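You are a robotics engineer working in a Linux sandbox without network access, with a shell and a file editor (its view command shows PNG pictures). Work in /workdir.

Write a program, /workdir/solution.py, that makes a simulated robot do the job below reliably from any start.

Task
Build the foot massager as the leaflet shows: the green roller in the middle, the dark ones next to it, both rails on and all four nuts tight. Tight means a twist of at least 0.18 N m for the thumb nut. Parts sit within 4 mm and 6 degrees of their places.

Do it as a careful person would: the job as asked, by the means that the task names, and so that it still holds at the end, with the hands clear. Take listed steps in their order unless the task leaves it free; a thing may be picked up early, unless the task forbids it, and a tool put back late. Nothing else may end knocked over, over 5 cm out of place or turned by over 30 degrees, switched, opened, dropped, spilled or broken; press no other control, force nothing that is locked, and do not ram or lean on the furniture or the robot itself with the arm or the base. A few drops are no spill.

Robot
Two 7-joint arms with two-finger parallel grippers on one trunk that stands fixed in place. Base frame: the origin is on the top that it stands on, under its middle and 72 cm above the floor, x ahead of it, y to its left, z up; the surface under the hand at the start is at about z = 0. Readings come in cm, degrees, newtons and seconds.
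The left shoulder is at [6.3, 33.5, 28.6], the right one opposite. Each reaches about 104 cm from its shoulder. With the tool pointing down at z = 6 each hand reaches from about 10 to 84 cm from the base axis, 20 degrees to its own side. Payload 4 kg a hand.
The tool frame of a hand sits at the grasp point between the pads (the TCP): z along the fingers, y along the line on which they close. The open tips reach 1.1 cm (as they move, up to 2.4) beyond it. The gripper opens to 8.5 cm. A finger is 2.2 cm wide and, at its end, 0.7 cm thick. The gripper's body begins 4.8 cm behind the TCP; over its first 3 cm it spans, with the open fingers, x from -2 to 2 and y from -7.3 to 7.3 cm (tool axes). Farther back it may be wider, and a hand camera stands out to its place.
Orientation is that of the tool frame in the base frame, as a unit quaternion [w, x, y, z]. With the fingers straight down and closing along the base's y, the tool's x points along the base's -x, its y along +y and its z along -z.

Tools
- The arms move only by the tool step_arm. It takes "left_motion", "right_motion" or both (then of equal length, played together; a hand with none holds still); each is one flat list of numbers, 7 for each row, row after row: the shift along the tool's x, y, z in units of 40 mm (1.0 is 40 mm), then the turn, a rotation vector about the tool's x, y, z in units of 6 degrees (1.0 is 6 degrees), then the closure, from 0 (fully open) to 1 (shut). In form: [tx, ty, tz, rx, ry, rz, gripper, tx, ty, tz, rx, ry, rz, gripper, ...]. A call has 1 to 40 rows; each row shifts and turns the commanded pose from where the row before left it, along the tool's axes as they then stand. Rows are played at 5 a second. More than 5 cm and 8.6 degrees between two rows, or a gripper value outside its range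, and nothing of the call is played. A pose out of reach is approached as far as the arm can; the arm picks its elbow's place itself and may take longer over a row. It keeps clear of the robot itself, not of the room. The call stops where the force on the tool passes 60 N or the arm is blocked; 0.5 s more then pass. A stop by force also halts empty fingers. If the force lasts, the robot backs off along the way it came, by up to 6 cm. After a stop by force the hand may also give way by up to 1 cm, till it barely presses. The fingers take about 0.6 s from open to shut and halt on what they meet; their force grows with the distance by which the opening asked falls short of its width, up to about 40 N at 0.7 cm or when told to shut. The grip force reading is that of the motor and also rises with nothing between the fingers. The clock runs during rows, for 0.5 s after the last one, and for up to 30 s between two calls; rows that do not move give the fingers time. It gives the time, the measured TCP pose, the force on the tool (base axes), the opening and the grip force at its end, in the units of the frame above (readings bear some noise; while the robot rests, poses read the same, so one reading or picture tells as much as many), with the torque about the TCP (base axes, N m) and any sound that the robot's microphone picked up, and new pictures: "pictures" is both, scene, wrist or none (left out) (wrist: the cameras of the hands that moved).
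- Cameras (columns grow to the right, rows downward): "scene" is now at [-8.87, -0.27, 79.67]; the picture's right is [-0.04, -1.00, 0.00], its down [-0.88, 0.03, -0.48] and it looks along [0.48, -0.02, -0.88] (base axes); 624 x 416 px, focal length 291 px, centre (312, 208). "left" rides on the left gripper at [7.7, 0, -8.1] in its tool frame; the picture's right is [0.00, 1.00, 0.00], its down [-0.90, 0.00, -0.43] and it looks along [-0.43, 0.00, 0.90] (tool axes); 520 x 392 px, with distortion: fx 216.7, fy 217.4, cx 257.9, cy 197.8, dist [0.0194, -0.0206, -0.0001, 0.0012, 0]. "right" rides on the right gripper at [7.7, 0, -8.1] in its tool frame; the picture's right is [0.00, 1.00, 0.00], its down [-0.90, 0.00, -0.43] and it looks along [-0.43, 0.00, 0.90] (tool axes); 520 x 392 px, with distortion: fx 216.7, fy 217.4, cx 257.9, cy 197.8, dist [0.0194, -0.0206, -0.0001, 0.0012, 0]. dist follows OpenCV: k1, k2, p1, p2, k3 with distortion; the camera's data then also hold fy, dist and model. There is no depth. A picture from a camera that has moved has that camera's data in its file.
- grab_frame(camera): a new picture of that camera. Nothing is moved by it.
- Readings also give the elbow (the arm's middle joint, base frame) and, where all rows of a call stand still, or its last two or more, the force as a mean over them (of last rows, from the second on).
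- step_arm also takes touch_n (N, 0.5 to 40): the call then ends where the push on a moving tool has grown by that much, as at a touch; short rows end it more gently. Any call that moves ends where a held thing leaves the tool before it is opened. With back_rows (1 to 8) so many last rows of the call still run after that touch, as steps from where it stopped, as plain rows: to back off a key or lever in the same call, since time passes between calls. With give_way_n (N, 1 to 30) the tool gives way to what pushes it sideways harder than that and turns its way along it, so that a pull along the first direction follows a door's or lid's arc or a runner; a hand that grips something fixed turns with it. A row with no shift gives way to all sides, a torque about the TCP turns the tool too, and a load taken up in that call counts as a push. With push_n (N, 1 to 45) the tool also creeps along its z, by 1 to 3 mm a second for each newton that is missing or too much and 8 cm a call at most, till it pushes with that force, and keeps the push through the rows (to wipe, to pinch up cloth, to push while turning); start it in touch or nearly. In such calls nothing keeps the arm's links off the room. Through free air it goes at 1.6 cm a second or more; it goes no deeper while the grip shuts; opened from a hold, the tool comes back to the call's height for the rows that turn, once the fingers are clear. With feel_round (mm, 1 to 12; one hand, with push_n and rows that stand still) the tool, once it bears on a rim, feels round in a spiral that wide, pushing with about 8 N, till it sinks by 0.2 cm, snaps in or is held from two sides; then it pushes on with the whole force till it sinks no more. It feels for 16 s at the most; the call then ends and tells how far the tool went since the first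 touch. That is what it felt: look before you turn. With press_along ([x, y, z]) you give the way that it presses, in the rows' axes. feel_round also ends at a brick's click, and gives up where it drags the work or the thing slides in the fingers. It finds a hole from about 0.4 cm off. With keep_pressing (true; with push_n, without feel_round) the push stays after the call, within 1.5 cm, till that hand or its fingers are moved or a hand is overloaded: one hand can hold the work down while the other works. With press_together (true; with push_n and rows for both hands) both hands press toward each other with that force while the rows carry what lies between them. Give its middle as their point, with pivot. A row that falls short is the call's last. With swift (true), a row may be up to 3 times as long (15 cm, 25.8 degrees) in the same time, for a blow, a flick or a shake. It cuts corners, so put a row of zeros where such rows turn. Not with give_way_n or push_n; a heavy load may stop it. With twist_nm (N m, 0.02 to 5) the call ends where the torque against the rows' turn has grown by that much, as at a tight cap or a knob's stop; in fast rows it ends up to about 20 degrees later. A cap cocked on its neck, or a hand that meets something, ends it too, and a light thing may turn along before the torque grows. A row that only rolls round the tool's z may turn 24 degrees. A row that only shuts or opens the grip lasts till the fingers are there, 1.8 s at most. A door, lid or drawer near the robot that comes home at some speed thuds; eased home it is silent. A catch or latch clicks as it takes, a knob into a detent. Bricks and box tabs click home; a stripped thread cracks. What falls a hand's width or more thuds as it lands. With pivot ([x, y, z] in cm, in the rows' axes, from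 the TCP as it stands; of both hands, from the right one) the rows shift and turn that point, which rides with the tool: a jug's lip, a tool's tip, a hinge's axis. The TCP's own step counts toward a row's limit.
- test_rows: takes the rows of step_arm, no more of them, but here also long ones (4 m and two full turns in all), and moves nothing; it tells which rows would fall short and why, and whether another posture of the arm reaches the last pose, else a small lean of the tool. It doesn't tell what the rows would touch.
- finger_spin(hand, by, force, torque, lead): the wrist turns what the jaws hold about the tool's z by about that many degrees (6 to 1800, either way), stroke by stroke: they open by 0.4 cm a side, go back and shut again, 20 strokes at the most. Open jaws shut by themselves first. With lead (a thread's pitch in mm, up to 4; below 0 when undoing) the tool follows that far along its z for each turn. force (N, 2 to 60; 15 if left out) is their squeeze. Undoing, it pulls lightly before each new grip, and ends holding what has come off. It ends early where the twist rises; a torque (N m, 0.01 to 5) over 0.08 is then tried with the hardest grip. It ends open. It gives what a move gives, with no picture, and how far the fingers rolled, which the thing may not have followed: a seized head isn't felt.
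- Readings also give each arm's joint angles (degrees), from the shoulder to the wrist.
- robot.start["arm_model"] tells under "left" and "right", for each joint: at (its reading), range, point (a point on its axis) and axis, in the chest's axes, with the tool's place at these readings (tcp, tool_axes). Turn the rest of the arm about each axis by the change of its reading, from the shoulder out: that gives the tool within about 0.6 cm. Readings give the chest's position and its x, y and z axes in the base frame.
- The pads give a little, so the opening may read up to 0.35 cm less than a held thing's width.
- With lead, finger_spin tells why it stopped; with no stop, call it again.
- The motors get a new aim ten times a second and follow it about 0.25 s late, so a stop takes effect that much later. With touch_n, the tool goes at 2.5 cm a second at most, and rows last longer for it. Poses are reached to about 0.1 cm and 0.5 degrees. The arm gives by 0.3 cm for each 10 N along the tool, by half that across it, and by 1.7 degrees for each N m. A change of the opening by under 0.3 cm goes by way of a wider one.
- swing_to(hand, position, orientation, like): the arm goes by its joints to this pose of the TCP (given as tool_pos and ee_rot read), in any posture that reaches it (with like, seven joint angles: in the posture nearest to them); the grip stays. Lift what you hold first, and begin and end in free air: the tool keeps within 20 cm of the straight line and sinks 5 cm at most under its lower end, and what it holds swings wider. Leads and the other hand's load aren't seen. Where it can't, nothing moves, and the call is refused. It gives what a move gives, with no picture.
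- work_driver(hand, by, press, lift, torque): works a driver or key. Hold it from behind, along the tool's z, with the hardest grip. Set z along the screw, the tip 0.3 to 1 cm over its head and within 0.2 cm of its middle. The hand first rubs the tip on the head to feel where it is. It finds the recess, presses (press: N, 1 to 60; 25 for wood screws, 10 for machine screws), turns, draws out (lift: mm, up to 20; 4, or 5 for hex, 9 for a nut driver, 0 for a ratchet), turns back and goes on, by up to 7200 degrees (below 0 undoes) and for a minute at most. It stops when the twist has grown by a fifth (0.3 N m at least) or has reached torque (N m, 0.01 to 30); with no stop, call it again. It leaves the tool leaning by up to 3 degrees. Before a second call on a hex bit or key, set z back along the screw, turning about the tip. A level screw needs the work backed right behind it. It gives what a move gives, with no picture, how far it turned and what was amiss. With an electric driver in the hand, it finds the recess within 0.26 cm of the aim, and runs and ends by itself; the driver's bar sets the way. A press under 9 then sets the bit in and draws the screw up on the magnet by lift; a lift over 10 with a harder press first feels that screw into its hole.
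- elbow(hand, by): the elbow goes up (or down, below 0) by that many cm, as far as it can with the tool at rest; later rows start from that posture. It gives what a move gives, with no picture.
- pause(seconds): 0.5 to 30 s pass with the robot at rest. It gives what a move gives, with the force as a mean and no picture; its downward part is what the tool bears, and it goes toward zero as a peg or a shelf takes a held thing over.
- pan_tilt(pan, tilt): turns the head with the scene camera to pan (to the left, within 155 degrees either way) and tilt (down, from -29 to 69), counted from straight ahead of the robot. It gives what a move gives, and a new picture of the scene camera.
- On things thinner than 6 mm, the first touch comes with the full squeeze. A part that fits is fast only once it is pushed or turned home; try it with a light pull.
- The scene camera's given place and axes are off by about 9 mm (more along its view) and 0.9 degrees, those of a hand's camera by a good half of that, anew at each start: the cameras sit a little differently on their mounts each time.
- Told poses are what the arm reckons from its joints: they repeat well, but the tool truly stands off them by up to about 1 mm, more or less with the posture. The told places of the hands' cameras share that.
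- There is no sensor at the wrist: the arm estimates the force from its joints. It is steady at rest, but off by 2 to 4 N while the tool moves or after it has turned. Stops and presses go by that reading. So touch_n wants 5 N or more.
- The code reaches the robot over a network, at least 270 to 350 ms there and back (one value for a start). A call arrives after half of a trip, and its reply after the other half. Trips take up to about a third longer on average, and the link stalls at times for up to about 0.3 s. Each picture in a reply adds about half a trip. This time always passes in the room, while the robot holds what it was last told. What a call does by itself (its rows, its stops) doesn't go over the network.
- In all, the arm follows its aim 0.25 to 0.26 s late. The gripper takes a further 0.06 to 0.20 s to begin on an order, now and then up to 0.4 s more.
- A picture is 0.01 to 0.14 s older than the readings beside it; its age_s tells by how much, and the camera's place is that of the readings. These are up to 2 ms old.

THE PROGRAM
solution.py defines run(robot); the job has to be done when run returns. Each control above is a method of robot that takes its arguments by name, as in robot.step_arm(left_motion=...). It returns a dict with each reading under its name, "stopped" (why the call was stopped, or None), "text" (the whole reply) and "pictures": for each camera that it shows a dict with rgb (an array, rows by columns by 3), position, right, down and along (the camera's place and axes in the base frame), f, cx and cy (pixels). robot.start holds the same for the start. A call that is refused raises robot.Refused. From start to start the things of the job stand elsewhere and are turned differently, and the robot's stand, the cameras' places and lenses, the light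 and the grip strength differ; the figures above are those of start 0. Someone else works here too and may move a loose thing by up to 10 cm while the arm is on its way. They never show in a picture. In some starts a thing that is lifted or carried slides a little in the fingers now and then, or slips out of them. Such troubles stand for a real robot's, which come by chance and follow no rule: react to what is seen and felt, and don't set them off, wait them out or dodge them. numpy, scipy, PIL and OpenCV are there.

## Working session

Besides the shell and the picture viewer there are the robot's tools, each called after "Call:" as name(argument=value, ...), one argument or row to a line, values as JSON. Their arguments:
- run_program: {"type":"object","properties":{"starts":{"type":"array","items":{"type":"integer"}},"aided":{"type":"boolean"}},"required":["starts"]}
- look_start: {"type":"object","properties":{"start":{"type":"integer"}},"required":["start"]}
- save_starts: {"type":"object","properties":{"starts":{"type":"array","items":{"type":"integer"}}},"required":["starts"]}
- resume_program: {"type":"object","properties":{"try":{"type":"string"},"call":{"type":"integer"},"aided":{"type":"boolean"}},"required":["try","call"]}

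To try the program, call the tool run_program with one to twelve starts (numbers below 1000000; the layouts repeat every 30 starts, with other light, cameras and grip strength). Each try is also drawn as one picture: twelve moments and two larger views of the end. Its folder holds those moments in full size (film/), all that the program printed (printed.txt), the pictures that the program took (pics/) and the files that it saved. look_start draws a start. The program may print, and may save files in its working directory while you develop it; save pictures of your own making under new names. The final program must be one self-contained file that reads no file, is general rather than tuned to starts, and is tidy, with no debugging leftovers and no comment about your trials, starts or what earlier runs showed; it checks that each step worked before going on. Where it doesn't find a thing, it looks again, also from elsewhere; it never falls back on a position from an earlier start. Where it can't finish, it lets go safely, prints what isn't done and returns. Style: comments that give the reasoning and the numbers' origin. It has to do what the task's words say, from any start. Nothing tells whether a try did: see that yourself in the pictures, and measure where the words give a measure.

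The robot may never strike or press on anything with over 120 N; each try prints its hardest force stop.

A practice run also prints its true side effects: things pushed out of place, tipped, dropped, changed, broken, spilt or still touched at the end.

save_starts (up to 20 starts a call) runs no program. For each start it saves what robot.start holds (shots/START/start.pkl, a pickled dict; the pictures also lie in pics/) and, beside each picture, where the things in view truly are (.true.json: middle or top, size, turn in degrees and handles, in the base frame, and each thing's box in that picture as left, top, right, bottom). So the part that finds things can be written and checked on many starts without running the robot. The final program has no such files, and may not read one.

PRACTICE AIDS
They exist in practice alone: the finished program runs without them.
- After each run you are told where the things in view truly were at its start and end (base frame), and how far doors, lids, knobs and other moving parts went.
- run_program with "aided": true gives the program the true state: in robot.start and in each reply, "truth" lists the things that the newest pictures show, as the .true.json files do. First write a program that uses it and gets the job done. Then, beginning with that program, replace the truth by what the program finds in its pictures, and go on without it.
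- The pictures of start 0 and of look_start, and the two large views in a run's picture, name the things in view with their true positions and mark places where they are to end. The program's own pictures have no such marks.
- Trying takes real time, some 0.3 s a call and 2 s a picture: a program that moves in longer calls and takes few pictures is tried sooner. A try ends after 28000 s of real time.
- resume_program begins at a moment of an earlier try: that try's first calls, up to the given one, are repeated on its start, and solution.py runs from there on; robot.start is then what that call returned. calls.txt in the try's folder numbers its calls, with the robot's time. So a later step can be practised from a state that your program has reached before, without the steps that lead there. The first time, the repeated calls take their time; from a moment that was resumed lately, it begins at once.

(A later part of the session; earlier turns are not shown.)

```bash
cd /workdir && wc -l src/*.py && cat build.sh && cat src/a_core.py src/b_shapes.py
```

```text
   66 src/a_core.py
  133 src/b_shapes.py
  176 src/c_view.py
  151 src/d_search.py
   81 src/e_room.py
  118 src/f_arm.py
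  738 src/g_job.py
 1463 total
#!/bin/bash
cd /workdir; cat src/*.py > solution.py; [ "$1" = final ] || cat dev/tail.py $1 >> solution.py; python -m py_compile solution.py; wc -l solution.py
import itertools

import cv2
import numpy as np
from scipy import ndimage, signal
from scipy.spatial.transform import Rotation

# ---------------------------------------------------------------- poses
# Lengths are in cm and angles in degrees. A pose is a 4 x 4 matrix.

inv = np.linalg.inv
norm = np.linalg.norm
UP = np.array([0., 0., 1.])


def pose(x=0., y=0., z=0., rx=0., ry=0., rz=0.):
    """A shift and a turn, the turn as a rotation vector."""
    T = np.eye(4)
    T[:3, :3] = cv2.Rodrigues(np.radians([rx, ry, rz]))[0]
    T[:3, 3] = x, y, z
    return T


def six(T):
    """The six numbers that pose() takes."""
    return np.r_[T[:3, 3], Rotation.from_matrix(T[:3, :3]).as_rotvec(degrees=True)]


def apply(T, points):
    return np.asarray(points, float) @ T[:3, :3].T + T[:3, 3]


def wrap(angle):
    return (angle + 180) % 360 - 180


def heading(v):
    return np.degrees(np.arctan2(v[1], v[0]))


def unit(v):
    return v / (norm(v, axis=-1, keepdims=True) + 1e-12)


def corners(box):
    """The corners of a box, which is given as (x0, x1, y0, y1, z0, z1)."""
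    return np.array(list(itertools.product(box[:2], box[2:4], box[4:])), float)


# ---------------------------------------------------------------- the hand

OPEN = 8.5


def tip(width):
    """How far the finger tips reach beyond the TCP: they swing on links 5.75 long."""
    return np.sqrt(5.75 ** 2 - (3.7 - (OPEN - width) / 2) ** 2) - 3.3


def finger_boxes(width):
    """Pad, its thicker back and the links of the finger on the tool's +y side."""
    h, t = width / 2, tip(width)
    return [(-1.1, 1.1, h, h + .75, t - 3.9, t),
            (-.8, .8, h, h + 1.35, t - 4.3, t - .7),
            (-2, 2, h, h + 3.3, t - 7, t - 4.2)]


# ---------------------------------------------------------------- the things
# All sizes were measured on the kit. Each thing has its own axes: x along its length, z up.
# outline(eye) gives points on the edges that a camera at `eye` sees, and their directions.

PITCH = 5.6                # between the frame's slots
WALL_TOP = 4.8
STUD_X, STUD_Y, STUD_TOP = 8.4, 7.4, 6.9
AXLE_Z = 4.0               # a seated roller's axis
RAIL_Z = 5.25              # a seated rail's middle
NUT_Z = 6.6                # a tight nut's middle


def line(a, b, step=.5):
    a, b = np.array(a, float), np.array(b, float)
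    n = max(1, round(norm(b - a) / step))
    return a + np.outer((np.arange(n) + .5) / n, b - a), np.tile(unit(b - a), (n, 1))


def circle(centre, radius, count):
    a = np.arange(count) * 2 * np.pi / count
    c, s = np.cos(a), np.sin(a)
    return centre + radius * np.c_[c, s, 0 * a], np.c_[-s, c, 0 * a]


def rectangle(x0, x1, y0, y1, z, step=.5, trim=.2):
    """The four sides, without the corners, which are rounded."""
    return ([line([x0 + trim, y, z], [x1 - trim, y, z], step) for y in (y0, y1)]
            + [line([x, y0 + trim, z], [x, y1 - trim, z], step / 2) for x in (x0, x1)])


def joined(pieces):
    return np.vstack([p for p, _ in pieces]), np.vstack([d for _, d in pieces])


def stud_outline(x, y, eye, z0):
    across = unit(np.cross(UP, eye - [x, y, 0])) * .3
    return [line([x, y, z0 + .1] + s * across, [x, y, STUD_TOP - .25] + s * across, .2) for s in (-1, 1)]


class Frame:
    """The frame, with the rails that are on it (by the side, +1 or -1, of their wall)."""

    def __init__(self, rails=(), nuts=()):
        self.rails, self.nuts = rails, nuts

    def outline(self, eye):
        # The slots' chamfered mouths, 1.14 wide, cut each wall's top into six pieces.
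        cuts = [-13.4] + [k * PITCH + s * .57 for k in range(-2, 3) for s in (-1, 1)] + [13.4]
        pieces = []
        for side in (-1, 1):
            if side in self.rails:
                P, D = Rail().outline(eye - [0, side * STUD_Y, RAIL_Z], holes=False)
                pieces.append((P + [0, side * STUD_Y, RAIL_Z], D))
            else:
                for x0, x1 in zip(cuts[::2], cuts[1::2]):
                    pieces += rectangle(x0, x1, side * STUD_Y - .9, side * STUD_Y + .9, WALL_TOP, .7)
            for end in (-1, 1):
                if (end, side) not in self.nuts:
                    foot = WALL_TOP + .9 * (side in self.rails)
                    pieces += stud_outline(end * STUD_X, side * STUD_Y, eye, foot)
        return joined(pieces)


class Rail:
    """27 x 2 x 0.9, with a hole 0.72 wide for each stud."""

    def outline(self, eye, holes=True):
        pieces = rectangle(-13.5, 13.5, -1, 1, .45, .5, .3)
        for s in (-1, 1):
            if s * eye[1] - 1 > .2 * eye[2]:            # enough of this side shows to see its lower edge
                pieces.append(line([-13.2, s, -.45], [13.2, s, -.45]))
            if holes:
                pieces.append(circle([s * STUD_X, 0, .45], .36, 16))
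        return joined(pieces)


class Hole:
    """The mouth of a nut's hole, 0.82 wide. From close by it is far sharper than the fluted rim."""

    def outline(self, eye):
        return circle([0, 0, .9 * np.sign(eye[2])], .41, 32)


class Turned:
    """A body of revolution. Its profile is a list of (place along the axis, radius)."""

    def __init__(self, profile, axes, rings=()):
        self.profile, self.axes, self.rings = np.array(profile, float), np.array(axes, float), rings

    def outline(self, eye):
        eye = self.axes @ eye                           # from here on the axis is z
        z, r = self.profile.T
        rise, flare = np.diff(z), np.diff(r)
        pieces = []
        for k in range(len(z) - 1):
            # The two lines along which the view grazes this cone.
            graze = (r[k] + flare[k] / max(rise[k], 1e-6) * (eye[2] - z[k])) / norm(eye[:2])
            if rise[k] > 0 and abs(graze) < 1:
                for a in np.radians(heading(eye)) + np.array([-1, 1]) * np.arccos(graze):
                    pieces.append(line(*([r[i] * np.cos(a), r[i] * np.sin(a), z[i]] for i in (k, k + 1)), .25))
            # A ridge is part of the outline where one of its two faces is turned away.
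            if k and flare[k - 1] * rise[k] > flare[k] * rise[k - 1]:
                P, D = circle([0, 0, z[k]], r[k], int(8 + 16 * r[k]))
                outward, upward = P[:, :2] @ eye[:2] / r[k] - r[k], eye[2] - z[k]
                below, above = (rise[i] * outward > flare[i] * upward for i in (k - 1, k))
                pieces.append((P[below != above], D[below != above]))
        pieces += [circle([0, 0, height], radius, 16) for height, radius in self.rings]
        P, D = joined(pieces)
        ray = P[:, None] + np.arange(.1, 4, .1)[:, None] * unit(eye - P)[:, None]
        inside = ((norm(ray[..., :2], axis=2) < np.interp(ray[..., 2], z, r) - .02)
                  & (ray[..., 2] > z[0]) & (ray[..., 2] < z[-1]))
        seen = ~inside.any(1)
        return P[seen] @ self.axes, D[seen] @ self.axes


def roller(count, piece):
    """A roller whose 12.8 long body repeats one piece, on a steel axle 0.6 thick and 16.2 long."""
    body = [(-6.4 + (k + u) * 12.8 / count, r) for k in range(count) for u, r in piece] + [(6.4, piece[0][1])]
    axle = [(6.4, .3), (8.1, .3), (8.1, 0)]
    return Turned([(-x, r) for x, r in axle[::-1]] + body + axle, np.eye(3)[[1, 2, 0]])


SHAPES = {
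    'jade': roller(5, [(0, 1.15), (.15, 1.55), (.37, 1.76), (.63, 1.76), (.85, 1.55)]),
    'ribbed': roller(16, [(0, 1.72), (.5, 1.45)]),
    'toothed': roller(8, [(0, 1.15), (.3, 1.8), (.7, 1.8)]),
    'rail': Rail(),
    # The nut's grip is fluted and 2.6 across, but its outline shows at the flutes' depth.
    'nut': Turned([(-.9, 0), (-.9, .75), (-.25, .75), (-.1, 1.14), (.75, 1.14), (.9, 1.07), (.9, 0)], np.eye(3),
                  rings=[(.9, 1.07), (.9, .38), (-.9, .38)]),
}
```

```bash
cd /workdir && cat src/c_view.py src/d_search.py
```

```text
# ---------------------------------------------------------------- pictures

class View:
    """One picture of a hand camera. `mount` is that camera's error on its mount."""

    def __init__(self, picture, tool, width, mount):
        self.rgb = picture['rgb'].astype(np.float32)
        self.told = np.eye(4)
        axes = np.array([picture['right'], picture['down'], picture['along']]).T
        self.told[:3, :3] = Rotation.from_matrix(axes).as_matrix()
        self.told[:3, 3] = picture['position']
        self.tool, self.mount = tool, mount
        self.focal = np.array([picture['f'], picture['fy']])
        self.centre = np.array([picture['cx'], picture['cy']])
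        self.dist = picture['dist']
        # Brightness and two colour differences; brass on wood shows mainly in the latter.
        r, g, b = cv2.split(self.rgb)
        self.tones = np.dstack([(r + g + b) / 3, r - g, g - b])
        self.level = cv2.GaussianBlur(self.tones[..., 0], (0, 0), 4) + 20
        self.clear = np.zeros(self.level.shape, np.uint8)
        self.clear[4:-55, 4:-4] = 1                     # the gripper's body fills the last rows
        for side in (-1, 1):
            pad, back, link = (corners(box) for box in finger_boxes(width))
            root = corners((-2, 2, 0, 5, -7.5, -7.5))
            for points in (np.vstack([pad, back]), np.vstack([link, root])):
                self.hide(apply(self.tool, points * [1, side, 1]), 3 if mount.any() else 12)

    @property
    def camera(self):
        return self.told @ pose(*self.mount)

    def project(self, points):
        C = apply(inv(self.camera), points)
        x, y = (C[..., k] / np.maximum(C[..., 2], .3) for k in (0, 1))
        r2 = np.minimum(x * x + y * y, 3)               # the lens model holds inside the picture only
        k1, k2, p1, p2, k3 = self.dist
        gain = 1 + r2 * (k1 + r2 * (k2 + r2 * k3))
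        return np.stack([x * gain + 2 * p1 * x * y + p2 * (r2 + 2 * x * x),
                         y * gain + p1 * (r2 + 2 * y * y) + 2 * p2 * x * y], -1) * self.focal + self.centre

    def hide(self, points, margin=3):
        """Disregards what lies behind the hull of these points."""
        hull = cv2.convexHull(self.project(points).astype(np.int32))
        cv2.fillConvexPoly(self.clear, hull, 0)
        cv2.polylines(self.clear, [hull], True, 0, 2 * margin)

    def sees(self, pixels):
        return sample(self.clear, pixels, cv2.INTER_NEAREST) > 0

    def trace(self, shape, T):
        """The shape's outline points that are in sight, their pixels and the edges' normals there."""
        P, D = shape.outline(apply(inv(T), self.camera[:3, 3]))
        pixels = self.project(apply(T, P))
        normals = unit(self.project(apply(T, P + .02 * D)) - pixels)[:, ::-1] * [1, -1]
        seen = self.sees(pixels)
        return P[seen], pixels[seen], normals[seen]

    def edges(self, shape, T, reach):
        """Looks across the outline, `reach` pixels each way, for the edge that is really there."""
        P, pixels, normals = self.trace(shape, T)
        steps = np.arange(-reach - 1.5, reach + 1.6, .25)
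        across = pixels[:, None] + steps[:, None] * normals[:, None]
        along = (normals[:, ::-1] * [1, -1])[:, None]
        profile = sum(sample(self.tones, across + k * along, cv2.INTER_CUBIC) for k in (-1, 0, 1)) / 3
        slope = norm(ndimage.gaussian_filter1d(profile, 2, axis=1, order=1), axis=2) * 4
        slope /= sample(self.level, pixels)[:, None]
        inner = slope[:, 6:-6]
        peaks = (inner >= slope[:, 5:-7]) & (inner >= slope[:, 7:-5])
        merit = peaks * inner * np.exp(-.7 * (steps[6:-6] / reach) ** 2)
        rows, best = np.arange(len(P)), merit.argmax(1) + 6
        a, b, c = (slope[rows, best + k] for k in (-1, 0, 1))
        offset = steps[best] + np.clip(.125 * (a - c) / np.minimum(a - 2 * b + c, -1e-9), -.2, .2)
        # A change of 1 % a pixel is grain or wood figure, one of 5 % is surely an edge.
        weight = np.clip((b - .01) / .04, 0, 1) * peaks.any(1)
        return P, pixels + offset[:, None] * normals, normals, weight

    def flow(self):
        return edge_field(self.tones, self.level, 1.2)


def sample(image, pixels, how=cv2.INTER_LINEAR):
    """The image at these pixels, and zero outside it."""
    shape = pixels.shape[:-1] + image.shape[2:]
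    if pixels.size == 0:
        return np.zeros(shape, image.dtype)
    grid = pixels.astype(np.float32).reshape(len(pixels), -1, 2)
    return cv2.remap(image, grid, None, how).reshape(shape)


def edge_field(tones, level, blur):
    """Each pixel's edge as a complex number of twice its angle, so that dark-to-light and
    light-to-dark count alike and clutter cancels; its size levels off at 1."""
    tones = cv2.GaussianBlur(tones, (0, 0), .7)
    slope = (cv2.Sobel(tones, -1, 1, 0) + 1j * cv2.Sobel(tones, -1, 0, 1)) / (8 * level[..., None])
    field = (slope ** 2).sum(2) / ((abs(slope) ** 2).sum(2) + .04 ** 2)
    return ndimage.gaussian_filter(field, blur).astype(np.complex64)


def misfit(view, T, edges):
    P, found, normals, _ = edges
    return ((view.project(apply(T, P)) - found) * normals).sum(1)


def descend(x, sigma, residuals, weights, scale):
    """Gauss-Newton steps on residuals in pixels, robust beyond `scale`, with x held to zero by sigma."""
    for _ in range(3):
        r = residuals(x)
        J = np.array([(residuals(x + 1e-3 * e) - r) / 1e-3 for e in np.eye(len(x))])
        # Neighbouring edge points share their errors, so each counts as one of a pixel's noise.
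        Jw = J * weights / (1 + (r / scale) ** 2)
        x = x - np.linalg.solve(Jw @ J.T + np.diag(sigma ** -2.), Jw @ r + x / sigma ** 2)
    return x


def support(shape, T, views):
    """The share of the outline in sight that lies on real edges."""
    hits = []
    for view in views:
        edges = view.edges(shape, T, 2)
        hits.append(edges[3] * np.exp(-(misfit(view, T, edges) / 1.2) ** 2))
    hits = np.concatenate(hits)
    return hits.sum() / (len(hits) + 5)


def fit(shape, prior, sigma, views, tries=4):
    """The pose near `prior` whose outline fits the pictures best, and its support.
    sigma tells how far off the prior may be, along and about the shape's own axes."""
    sigma = np.maximum(sigma, 1e-3)
    # Rate many poses roughly first: ribs and slots repeat, so there are false fits close by.
    guesses = np.random.default_rng(0).normal(size=(6000, 6)) * sigma
    guesses[0] = 0
    rating = -.003 * ((guesses / sigma) ** 2).sum(1)
    for view in views:
        P, pixels, normals = view.trace(shape, prior)
        if len(P) > 5:
            few = slice(None, None, 1 + len(P) // 200)
            J = np.array([view.project(apply(prior @ pose(*(.01 * e)), P[few])) - pixels[few] for e in np.eye(6)])
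            field = (view.flow() * view.clear).astype(np.complex64)
            seen = sample(np.dstack([field.real, field.imag]), pixels[few] + np.tensordot(guesses, J / .01, 1))
            wanted = (normals[few] @ [1, 1j]) ** 2
            rating += (seen[..., 0] * wanted.real + seen[..., 1] * wanted.imag).mean(1) / len(views)
    results = []
    for _ in range(tries):
        x = guesses[rating.argmax()]
        rating[norm((guesses - x) / sigma, axis=1) < .8] = -9
        for reach in (4, 3, 2, 1.5):
            edges = [view.edges(shape, prior @ pose(*x), reach) for view in views]
            x = descend(x, sigma,
                        lambda x: np.concatenate([misfit(v, prior @ pose(*x), e) for v, e in zip(views, edges)]),
                        np.concatenate([e[3] for e in edges]), reach / 3)
        share = support(shape, prior @ pose(*x), views)
        results.append((share - .003 * ((x / sigma) ** 2).sum(), share, prior @ pose(*x)))
    _, share, T = max(results, key=lambda result: result[0])
    return T, share


def calibrate(views, frame):
    """Finds the camera's error on its mount from pictures of the frame from several sides.
    The views share one `mount`, which is set. Returns the frame's pose and its support."""
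    shape, mount = Frame(), views[0].mount
    places = [fit(shape, frame, [.6, .6, .5, 1, 1, 1.5], [view], 6)[0] for view in views]
    sigma = np.array([2, 2, .05, .1, .1, 3] + [.5] * 3 + [.8] * 3)
    x = np.r_[np.zeros(6), mount]

    def residuals(x):
        mount[:] = x[6:]
        return np.concatenate([misfit(v, frame @ pose(*x[:6]), e) for v, e in zip(views, edges)])

    for reach, scale in ((1.5, 5), (3, 1), (2, .6), (1.5, .5)):
        edges = [view.edges(shape, place, reach) for view, place in zip(views, places)]
        x = descend(x, sigma, residuals, np.concatenate([e[3] for e in edges]), scale)
        mount[:] = x[6:]
        places = [frame @ pose(*x[:6])] * len(views)
    return places[0], support(shape, places[0], views)


# ---------------------------------------------------------------- searching the table

CELL = .25                 # the size of a pixel of the top view


def ramp(x, low, high):
    return np.clip((x - low) / (high - low), 0, 1)


def colours(view, pixels):
    """The logarithm of these pixels' colours over the table's, which takes out the light's cast."""
    log = np.log(view.rgb[view.clear > 0] + 6)
    red, yellow = log[:, 0] - log[:, 1], log[:, 1] - log[:, 2]
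    wood = (red > .08) & (red < .45) & (yellow > .2) & (yellow < .7) & (log[:, 0] > 4.4)
    rgb = sample(cv2.GaussianBlur(view.rgb, (0, 0), .6), pixels)
    burnt_out = .4 * ramp(rgb.min(-1, keepdims=True), 190, 240)     # brighter than it can read
    return np.log(rgb + 6) + burnt_out - np.median(log[wood] if wood.any() else log, 0)


def likeness(kind, log, blur):
    """How much each pixel looks like that kind, 0 to 1, from the logarithm of its colour over
    the table's. `blur` is the number of pixels in half a centimetre."""
    light, red, yellow = log.mean(-1), log[..., 0] - log[..., 1], log[..., 1] - log[..., 2]
    # White gloss on the table lowers `yellow` twice as much as `red`, so this leaves gloss out.
    redder = red - .5 * yellow
    busy = cv2.GaussianBlur(abs(light - cv2.GaussianBlur(light, (0, 0), .8 * blur)), (0, 0), blur)
    return {
        'frame': lambda: 0 * light,
        'tray': lambda: ramp(red, -.15, -.3) * ramp(light, 0, -.2),
        'leaflet': lambda: ramp(yellow, -.15, -.3) * ramp(light, -.7, -.4),
        'jade': lambda: ramp(red, -.1, -.25) * ramp(busy, .05, .12) * ramp(light, -.9, -.5),
        'ribbed': lambda: ramp(redder, .15, .35) * ramp(light, -.5, -.9),
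        'toothed': lambda: ramp(abs(red - .03), .2, .1) * ramp(abs(yellow), .3, .15) * ramp(busy, .03, .08),
        'rail': lambda: ramp(redder, .05, .18),
        'nut': lambda: np.maximum(ramp(yellow - red, .12, .35) * ramp(red, -.32, -.2), ramp(light, .5, .8)),
    }[kind]().astype(np.float32)


# For each kind: the height at which it shows, the half-sizes of its coloured patch, the turns to try.
LOOKS = {
    'frame': (WALL_TOP, 13.4, 8.3, range(0, 180, 3)),
    'tray': (.5, 14.5, 13, range(-20, 21, 4)),
    'leaflet': (0, 1, 21, range(-20, 21, 4)),
    'jade': (2.5, 6.4, 1.6, range(0, 180, 6)),
    'ribbed': (2.5, 6.4, 1.7, range(0, 180, 6)),
    'toothed': (2.5, 6.4, 1.7, range(0, 180, 6)),
    'rail': (1.8, 13.5, 1, range(0, 180, 3)),
    'nut': (2, 1.25, 1.25, [0]),
}


def top_view(views, z):
    """The pictures laid on the plane at height z, each spot taken from the camera nearest to it."""
    grid = np.stack(np.meshgrid(np.arange(-4, 62, CELL), np.arange(-76, 76, CELL), z, indexing='ij'), -1)[:, :, 0]
    log, nearest = np.zeros(grid.shape, np.float32), np.full(grid.shape[:2], 60.)
    for view in views:
        pixels, distance = view.project(grid), norm(grid - view.camera[:3, 3], axis=2)
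        better = view.sees(pixels) & (distance < nearest)
        log[better], nearest[better] = colours(view, pixels)[better], distance[better]
    return grid, log, cv2.erode((nearest < 60).astype(np.uint8), np.ones((5, 5)))


def candidates(kind, views, count, rise=0, shape=None):
    """The most likely places of that kind, best first, by its colour and its outline from above.
    `rise` is how much higher than on the table it is looked for."""
    height, long, wide, turns = LOOKS[kind]
    grid, log, seen = top_view(views, height + rise)
    colour = likeness(kind, log, .5 / CELL) * seen
    tones = np.dstack([log.mean(2), log[..., 0] - log[..., 1], log[..., 1] - log[..., 2]])
    field = edge_field(tones, np.ones(seen.shape), 1) * seen
    half = int(np.hypot(long, wide) / CELL) + 8
    offsets = np.stack(np.mgrid[-half:half + 1, -half:half + 1], -1) * CELL
    shape = shape or SHAPES.get(kind)
    scores = []
    for turn in turns:
        T = pose(rz=turn)
        x, y = np.moveaxis(abs(offsets @ T[:2, :2]), -1, 0)
        outside = np.hypot(x, y) - long if kind == 'nut' else np.maximum(x - long, y - wide)
        inner, ring = outside < 0, (outside > .3) & (outside < 1.5)
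        if kind == 'leaflet':                           # more of it lies behind its lowest strip
            ring &= offsets @ T[:2, 0] < long
        score = signal.correlate(colour, inner / inner.sum() - .7 * ring / ring.sum(), 'same', 'fft')
        if shape:
            P, D = shape.outline(np.array([.01, .01, 999]))
            cells, D = np.round(apply(T, P)[:, :2] / CELL).astype(int) + half, apply(T, D)
            template = np.zeros(inner.shape, np.complex64)
            np.add.at(template, tuple(cells.T), (D[:, 0] - 1j * D[:, 1]) ** 2 / len(P))
            score += signal.correlate(field, template, 'same', 'fft').real
        scores.append(score)
    best, which = np.max(scores, 0), np.argmax(scores, 0)
    found = []
    for _ in range(count):
        cell = np.unravel_index(best.argmax(), best.shape)
        T = pose(*grid[cell], rz=turns[which[cell]])
        found.append((best[cell], T))
        x, y = np.moveaxis(abs(apply(inv(T), grid)[..., :2]), -1, 0)
        best[(x < 1.7 * long) & (y < 1.7 * wide)] = -9
    return found


def colour_share(kind, T, views):
    """How much of the part, at this pose, has the colour of its kind, in the picture that shows it best."""
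    _, long, wide, _ = LOOKS[kind]
    x, y = np.meshgrid(np.arange(-long - 1, long + 1, CELL / 2), np.arange(-wide - 1, wide + 1, CELL / 2))
    inner = (abs(np.hypot(x, y) - .75) < .25) if kind == 'nut' else (abs(x) < long - .3) & (abs(y) < .6 * wide)
    face = levelled(T) if kind == 'nut' else T
    points = apply(face, np.dstack([x, y, 0 * x + {'nut': .9 * abs(T[2, 2]), 'rail': .45}.get(kind, 0)]))
    shares = []
    for view in views:
        pixels = view.project(points)
        seen = likeness(kind, colours(view, pixels), 1 / CELL)[inner & view.sees(pixels)]
        shares.append(seen.sum() / (len(seen) + .1 * inner.sum()))
    return max(shares)


def best_fit(shape, T, views, guesses):
    """The best of several fits. Each guess is (turn from T, sigma, handicap for being unusual)."""
    fits = [(fit(shape, T @ turn, sigma, views, 2), handicap) for turn, sigma, handicap in guesses]
    return max(fits, key=lambda f: f[0][1] - f[1])[0]


def levelled(T):
    """The same place and heading, without any tilt."""
    return pose(*T[:3, 3], rz=heading(T[:, 0]))


def slant(T):
    """The angle between a pose's z axis and the vertical."""
    return np.degrees(np.arccos(np.clip(T[2, 2], -1, 1)))


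def fit_loose(kind, T, views):
    """Fits a part that lies about at T, in any of the ways it can lie. None if it isn't there."""
    shape = SHAPES[kind]
    if kind == 'nut':
        T, flat, tipped = pose(*T[:3, 3]), [.4, .4, .3, 0, 0, 0], [.4, .4, .3, 12, 12, 0]
        found, share = best_fit(shape, T, views, [(pose(), flat, 0), (pose(), tipped, .04), (pose(rx=180), flat, .02)])
        if share < .68:                                 # it may lie on its rim, or on its rim and its boss
            guesses = [(pose(rz=a) @ pose(rx=b), tipped, 0) for a in range(0, 360, 45) for b in (52, 90)]
            found, share = max((found, share), best_fit(shape, T, views, guesses), key=lambda f: f[1])
    elif kind == 'rail':                                # it may lean on a rim or a support
        guesses = [(pose(rx=a), [.8, .4, .5, 8, 3, 1.5], abs(a) / 2000) for a in (0, -25, 25, -45, 45)]
        found, share = best_fit(shape, levelled(T), views, guesses)
    else:
        found, share = fit(shape, levelled(T), [.5, .4, .5, 0, 5, 3], views)
    # True fits reach 0.6 or more in both; a wrong place stays under 0.45 in colour.
    there = share > .52 and colour_share(kind, found, views) > .5
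    still_there = support(shape, found, views[-1:]) > .4 and (
        kind == 'nut' or colour_share(kind, found, views[-1:]) > .35)
    return found if there and still_there else None
```

```bash
cd /workdir && cat src/e_room.py src/f_arm.py
```

```text
# ---------------------------------------------------------------- clearance

def block(T, box, is_round=False):
    """An obstacle: a box in the axes of T, or the cylinder along x that fits into it."""
    low, high = np.array(box[::2], float), np.array(box[1::2], float)
    return inv(T @ pose(*(low + high) / 2)), abs(high - low) / 2, is_round


def clearance(points, blocks):
    """The least distance of the points from the blocks; below zero where they overlap."""
    least = 9.
    middle = points.mean(0)
    spread = norm(points - middle, axis=1).max()
    for into, half, is_round in blocks:
        if norm(np.maximum(abs(apply(into, middle)) - half, 0)) < spread + least:
            local = abs(apply(into, points))
            over = np.c_[local[:, 0] - half[0], norm(local[:, 1:], axis=1) - half[1]] if is_round else local - half
            least = min(least, (norm(np.maximum(over, 0), axis=1) + np.minimum(over.max(1), 0)).min())
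    return least


def lattice(box, step):
    axes = [np.linspace(a, b, 2 + int(abs(b - a) / step)) for a, b in zip(box[::2], box[1::2])]
    return np.stack(np.meshgrid(*axes), -1).reshape(-1, 3)


def hand_points(opening, shut_to=None):
    """Points that fill the hand, and the room its fingers sweep while they shut."""
    fingers = [lattice(box, step) for width in {opening, shut_to or opening}
               for box, step in zip(finger_boxes(width), (.6, 1, 1.5))]
    fingers = np.vstack(fingers)
    knuckles, body, camera = (-2, 2, -7, 7, -9, -5.5), (-4, 4, -4.5, 4.5, -30, -7), (4, 10.3, -3, 3, -12, -7)
    return np.vstack([fingers, fingers * [1, -1, 1]] + [lattice(box, 3) for box in (knuckles, body, camera)])


def part_points(kind):
    if kind == 'rail':
        return lattice((-13.5, 13.5, -1, 1, -.45, .45), 2)
    if kind == 'nut':
        return np.vstack([circle([0, 0, z], r, 12)[0] for z, r in ((-.9, .8), (-.3, 1.3), (.9, 1.3))])
    rings = [circle([0, 0, x], 1.75, 12)[0] for x in np.linspace(-6.4, 6.4, 7)]
    return np.vstack(rings + [circle([0, 0, x], .3, 4)[0] for x in (-8.1, 8.1)])[:, [2, 0, 1]]


def part_blocks(kind, T):
    if kind == 'rail':
        return [block(T, (-13.5, 13.5, -1, 1, -.45, .45))]
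    if kind == 'nut':
        return [block(T @ pose(ry=90), (-.9, .9, -1.3, 1.3, -1.3, 1.3), True)]
    return [block(T, (-x, x, -r, r, -r, r), True) for x, r in ((6.4, 1.7), (8.1, .3))]


def frame_blocks(T):
    boxes = [(-13.5, 13.5, -8.3, 8.3, 0, 1.5)]
    for s in (-1, 1):
        boxes.append((-13.5, 13.5, s * 6.5, s * 8.3, 0, WALL_TOP))
        boxes += [(x - .3, x + .3, s * STUD_Y - .3, s * STUD_Y + .3, 0, STUD_TOP) for x in (-STUD_X, STUD_X)]
    return [block(T, box) for box in boxes]


def tray_blocks(T, side):
    """The rim, the roller racks, the rail supports and the nut pegs of the tray on that side."""
    rack_end = 4.8 if side > 0 else -1.4                # three notches on the left, two on the right
    boxes = [(x - .9, x + .9, -11.4 * side, rack_end * side, 0, 3.2) for x in (-3.4, 11.4)]
    boxes += [(-10.2, -9.8, y * side - .2, y * side + .2, 0, 1.6) for y in (-8.5, -.5)]
    for s in (-1, 1):
        boxes += [(s * 14.1, s * 14.5, -13, 13, 0, 1.15), (-14.5, 14.5, s * 12.6, s * 13, 0, 1.15),
                  (s * 10.6, s * 11.4, 8 * side, 12 * side, 0, 1.7)]
    return [block(T, box) for box in boxes]


def leaflet_blocks(T):
    """The leaflet, which leans back by 27 degrees from its foot, and the cabinet behind it."""
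    return [block(T @ pose(ry=27), (0, 1, -21, 21, 0, 30)), block(T, (8.5, 40, -27, 27, 0, 60))]


# The head's pole and the two arm stands: the robot keeps clear of them, but not what it carries.
STANDS = [block(pose(x, y, ry=-90), (0, 30, -r, r, -r, r), True)
          for x, y, r in ((0, 0, 5), (6.3, 33.5, 5.5), (6.3, -33.5, 5.5))]


# ---------------------------------------------------------------- the arms

DOWN = pose(rx=180)        # fingers down, camera toward +x
WRIST = 30.95              # from the TCP back to the wrist's centre
UPPER_ARM, FOREARM = 42.1, 31.4
NEAREST, FARTHEST = 25.3, 72.5     # the elbow's stops keep the wrist 24.3 to 73.5 from the shoulder
ROLL_LIMIT = 150           # the last joint turns 175 degrees each way


def hand_at(x, y, z, facing=0.):
    """The tool pointing down, with its camera on the side of `facing`."""
    return pose(x, y, z, rz=facing) @ DOWN


def raised(T, by):
    return pose(z=by) @ T


def facing_and_lean(T):
    """Splits the tool's orientation into a turn about the vertical and a lean (a rotation vector)."""
    axis = np.cross(-UP, T[:3, 2])
    lean = unit(axis) * np.degrees(np.arctan2(norm(axis), -T[2, 2]))
    return heading((pose(0, 0, 0, *-lean) @ T)[:, 0]), lean


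class Arm:
    def __init__(self, name, reply):
        self.name, self.side = name, 1 if name == 'left' else -1
        self.shoulder = np.array([6.3, 33.5 * self.side, 28.6])
        self.mount = np.zeros(6)
        self.read(reply)
        self.T = self.measured         # where the rows so far have put the tool
        self.readings = 1              # how many readings that rests on
        self.width = OPEN              # the opening asked for
        self.load = self.grip = None   # the kind of part it holds, and the tool's pose in that part's axes

    def read(self, reply):
        self.measured = pose(*reply[self.name + '_tool_pos'])
        self.measured[:3, :3] = Rotation.from_quat(np.roll(reply[self.name + '_ee_rot'], -1)).as_matrix()
        self.opening = reply[self.name + '_gripper_width']
        self.joints = reply[self.name + '_joint angles']

    def settle(self, afresh):
        """Brings T into line with the reading. Each move ends about 0.05 off, each time in another
        direction, so readings are averaged, unless the tool was stopped or moved by other means."""
        off = six(inv(self.T) @ self.measured)
        self.readings = 1 if afresh or norm(off[:3]) > .4 or norm(off[3:]) > 2 else min(self.readings + 1, 4)
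        self.T = self.T @ pose(*off / self.readings)

    def wrist(self, T):
        return T[:3, 3] - WRIST * T[:3, 2] - self.shoulder

    def roll(self, T):
        """About how far the last joint is turned in this pose."""
        return wrap(facing_and_lean(T)[0] - heading(self.wrist(T)))

    def bend(self, T):
        """The angle between the forearm and the tool in this pose, with the elbow up."""
        wrist = self.wrist(T)
        along, reach = unit(wrist), norm(wrist)
        drop = np.arccos((reach ** 2 + FOREARM ** 2 - UPPER_ARM ** 2) / (2 * reach * FOREARM))
        forearm = np.cos(drop) * along + np.sin(drop) * unit(along * along[2] - UP)
        return np.degrees(np.arccos(np.clip(forearm @ T[:3, 2], -1, 1)))

    def reaches(self, T):
        wrist = self.wrist(T)
        from_other = norm(wrist[:2] + [0, 2 * self.shoulder[1]])    # nearer than 17 it meets the other arm
        # The wrist bends by 117 degrees at most, and when it is straight its two rolls whirl.
        return (NEAREST + .3 < norm(wrist) < FARTHEST and from_other > 17 and abs(self.roll(T)) < ROLL_LIMIT
                and 10 < self.bend(T) < 112)

    def is_twisted(self):
        """Whether the upper arm has rolled so far that the first joint may run into its stop."""
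        return abs(self.joints[2]) > 45 or self.joints[1] < -15

    def points(self):
        """The hand and what it holds, in the tool's axes."""
        hand = hand_points(self.opening)
        return np.vstack([hand, apply(inv(self.grip), part_points(self.load))]) if self.load else hand

    def path(self, start, goal, step):
        """Poses one row apart on the straight way to the goal. The tool turns the way round that
        the wrist allows, and rises where the wrist would come too near the shoulder."""
        (facing, lean), (_, goal_lean) = facing_and_lean(start), facing_and_lean(goal)
        roll = self.roll(start)
        if start is self.T:                             # near a half turn only the joint tells which way
            joint = -self.side * self.joints[6]
            roll = joint + wrap(roll - joint)
        turn = self.roll(goal) - roll + wrap(heading(self.wrist(goal)) - heading(self.wrist(start)))
        shift = goal[:3, 3] - start[:3, 3]
        rows = max(norm(shift) / step, np.hypot(turn, norm(goal_lean - lean)) / 8, .1)
        poses, last = [start], start
        for u in np.linspace(0, 1, int(rows * 12) + 2)[1:]:
            T = pose(*start[:3, 3] + u * shift, *lean + u * (goal_lean - lean)) @ hand_at(0, 0, 0, facing + u * turn)
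            x, y, z = self.wrist(T)
            if x * x + y * y < NEAREST ** 2:
                T[2, 3] += max(0, np.sqrt(NEAREST ** 2 - x * x - y * y) - z)
            stride = six(inv(poses[-1]) @ T)
            if last is not poses[-1] and (norm(stride[:3]) > step or norm(stride[3:]) > 8.3):
                poses.append(last)
            last = T
        return poses[1:] + [last]

    def rows(self, goals, step=4.5):
        """Rows through the goals, with a still row at each so that no corner is cut."""
        rows = []
        for goal in goals:
            for T in self.path(self.T, goal, step):
                rows.append([*six(inv(self.T) @ T) / [4, 4, 4, 6, 6, 6], self.still()[6]])
                self.T = T
            self.T = self.T.copy()
            rows.append(self.still())
        return rows

    def still(self):
        return [0.] * 6 + [1 - self.width / OPEN]
```

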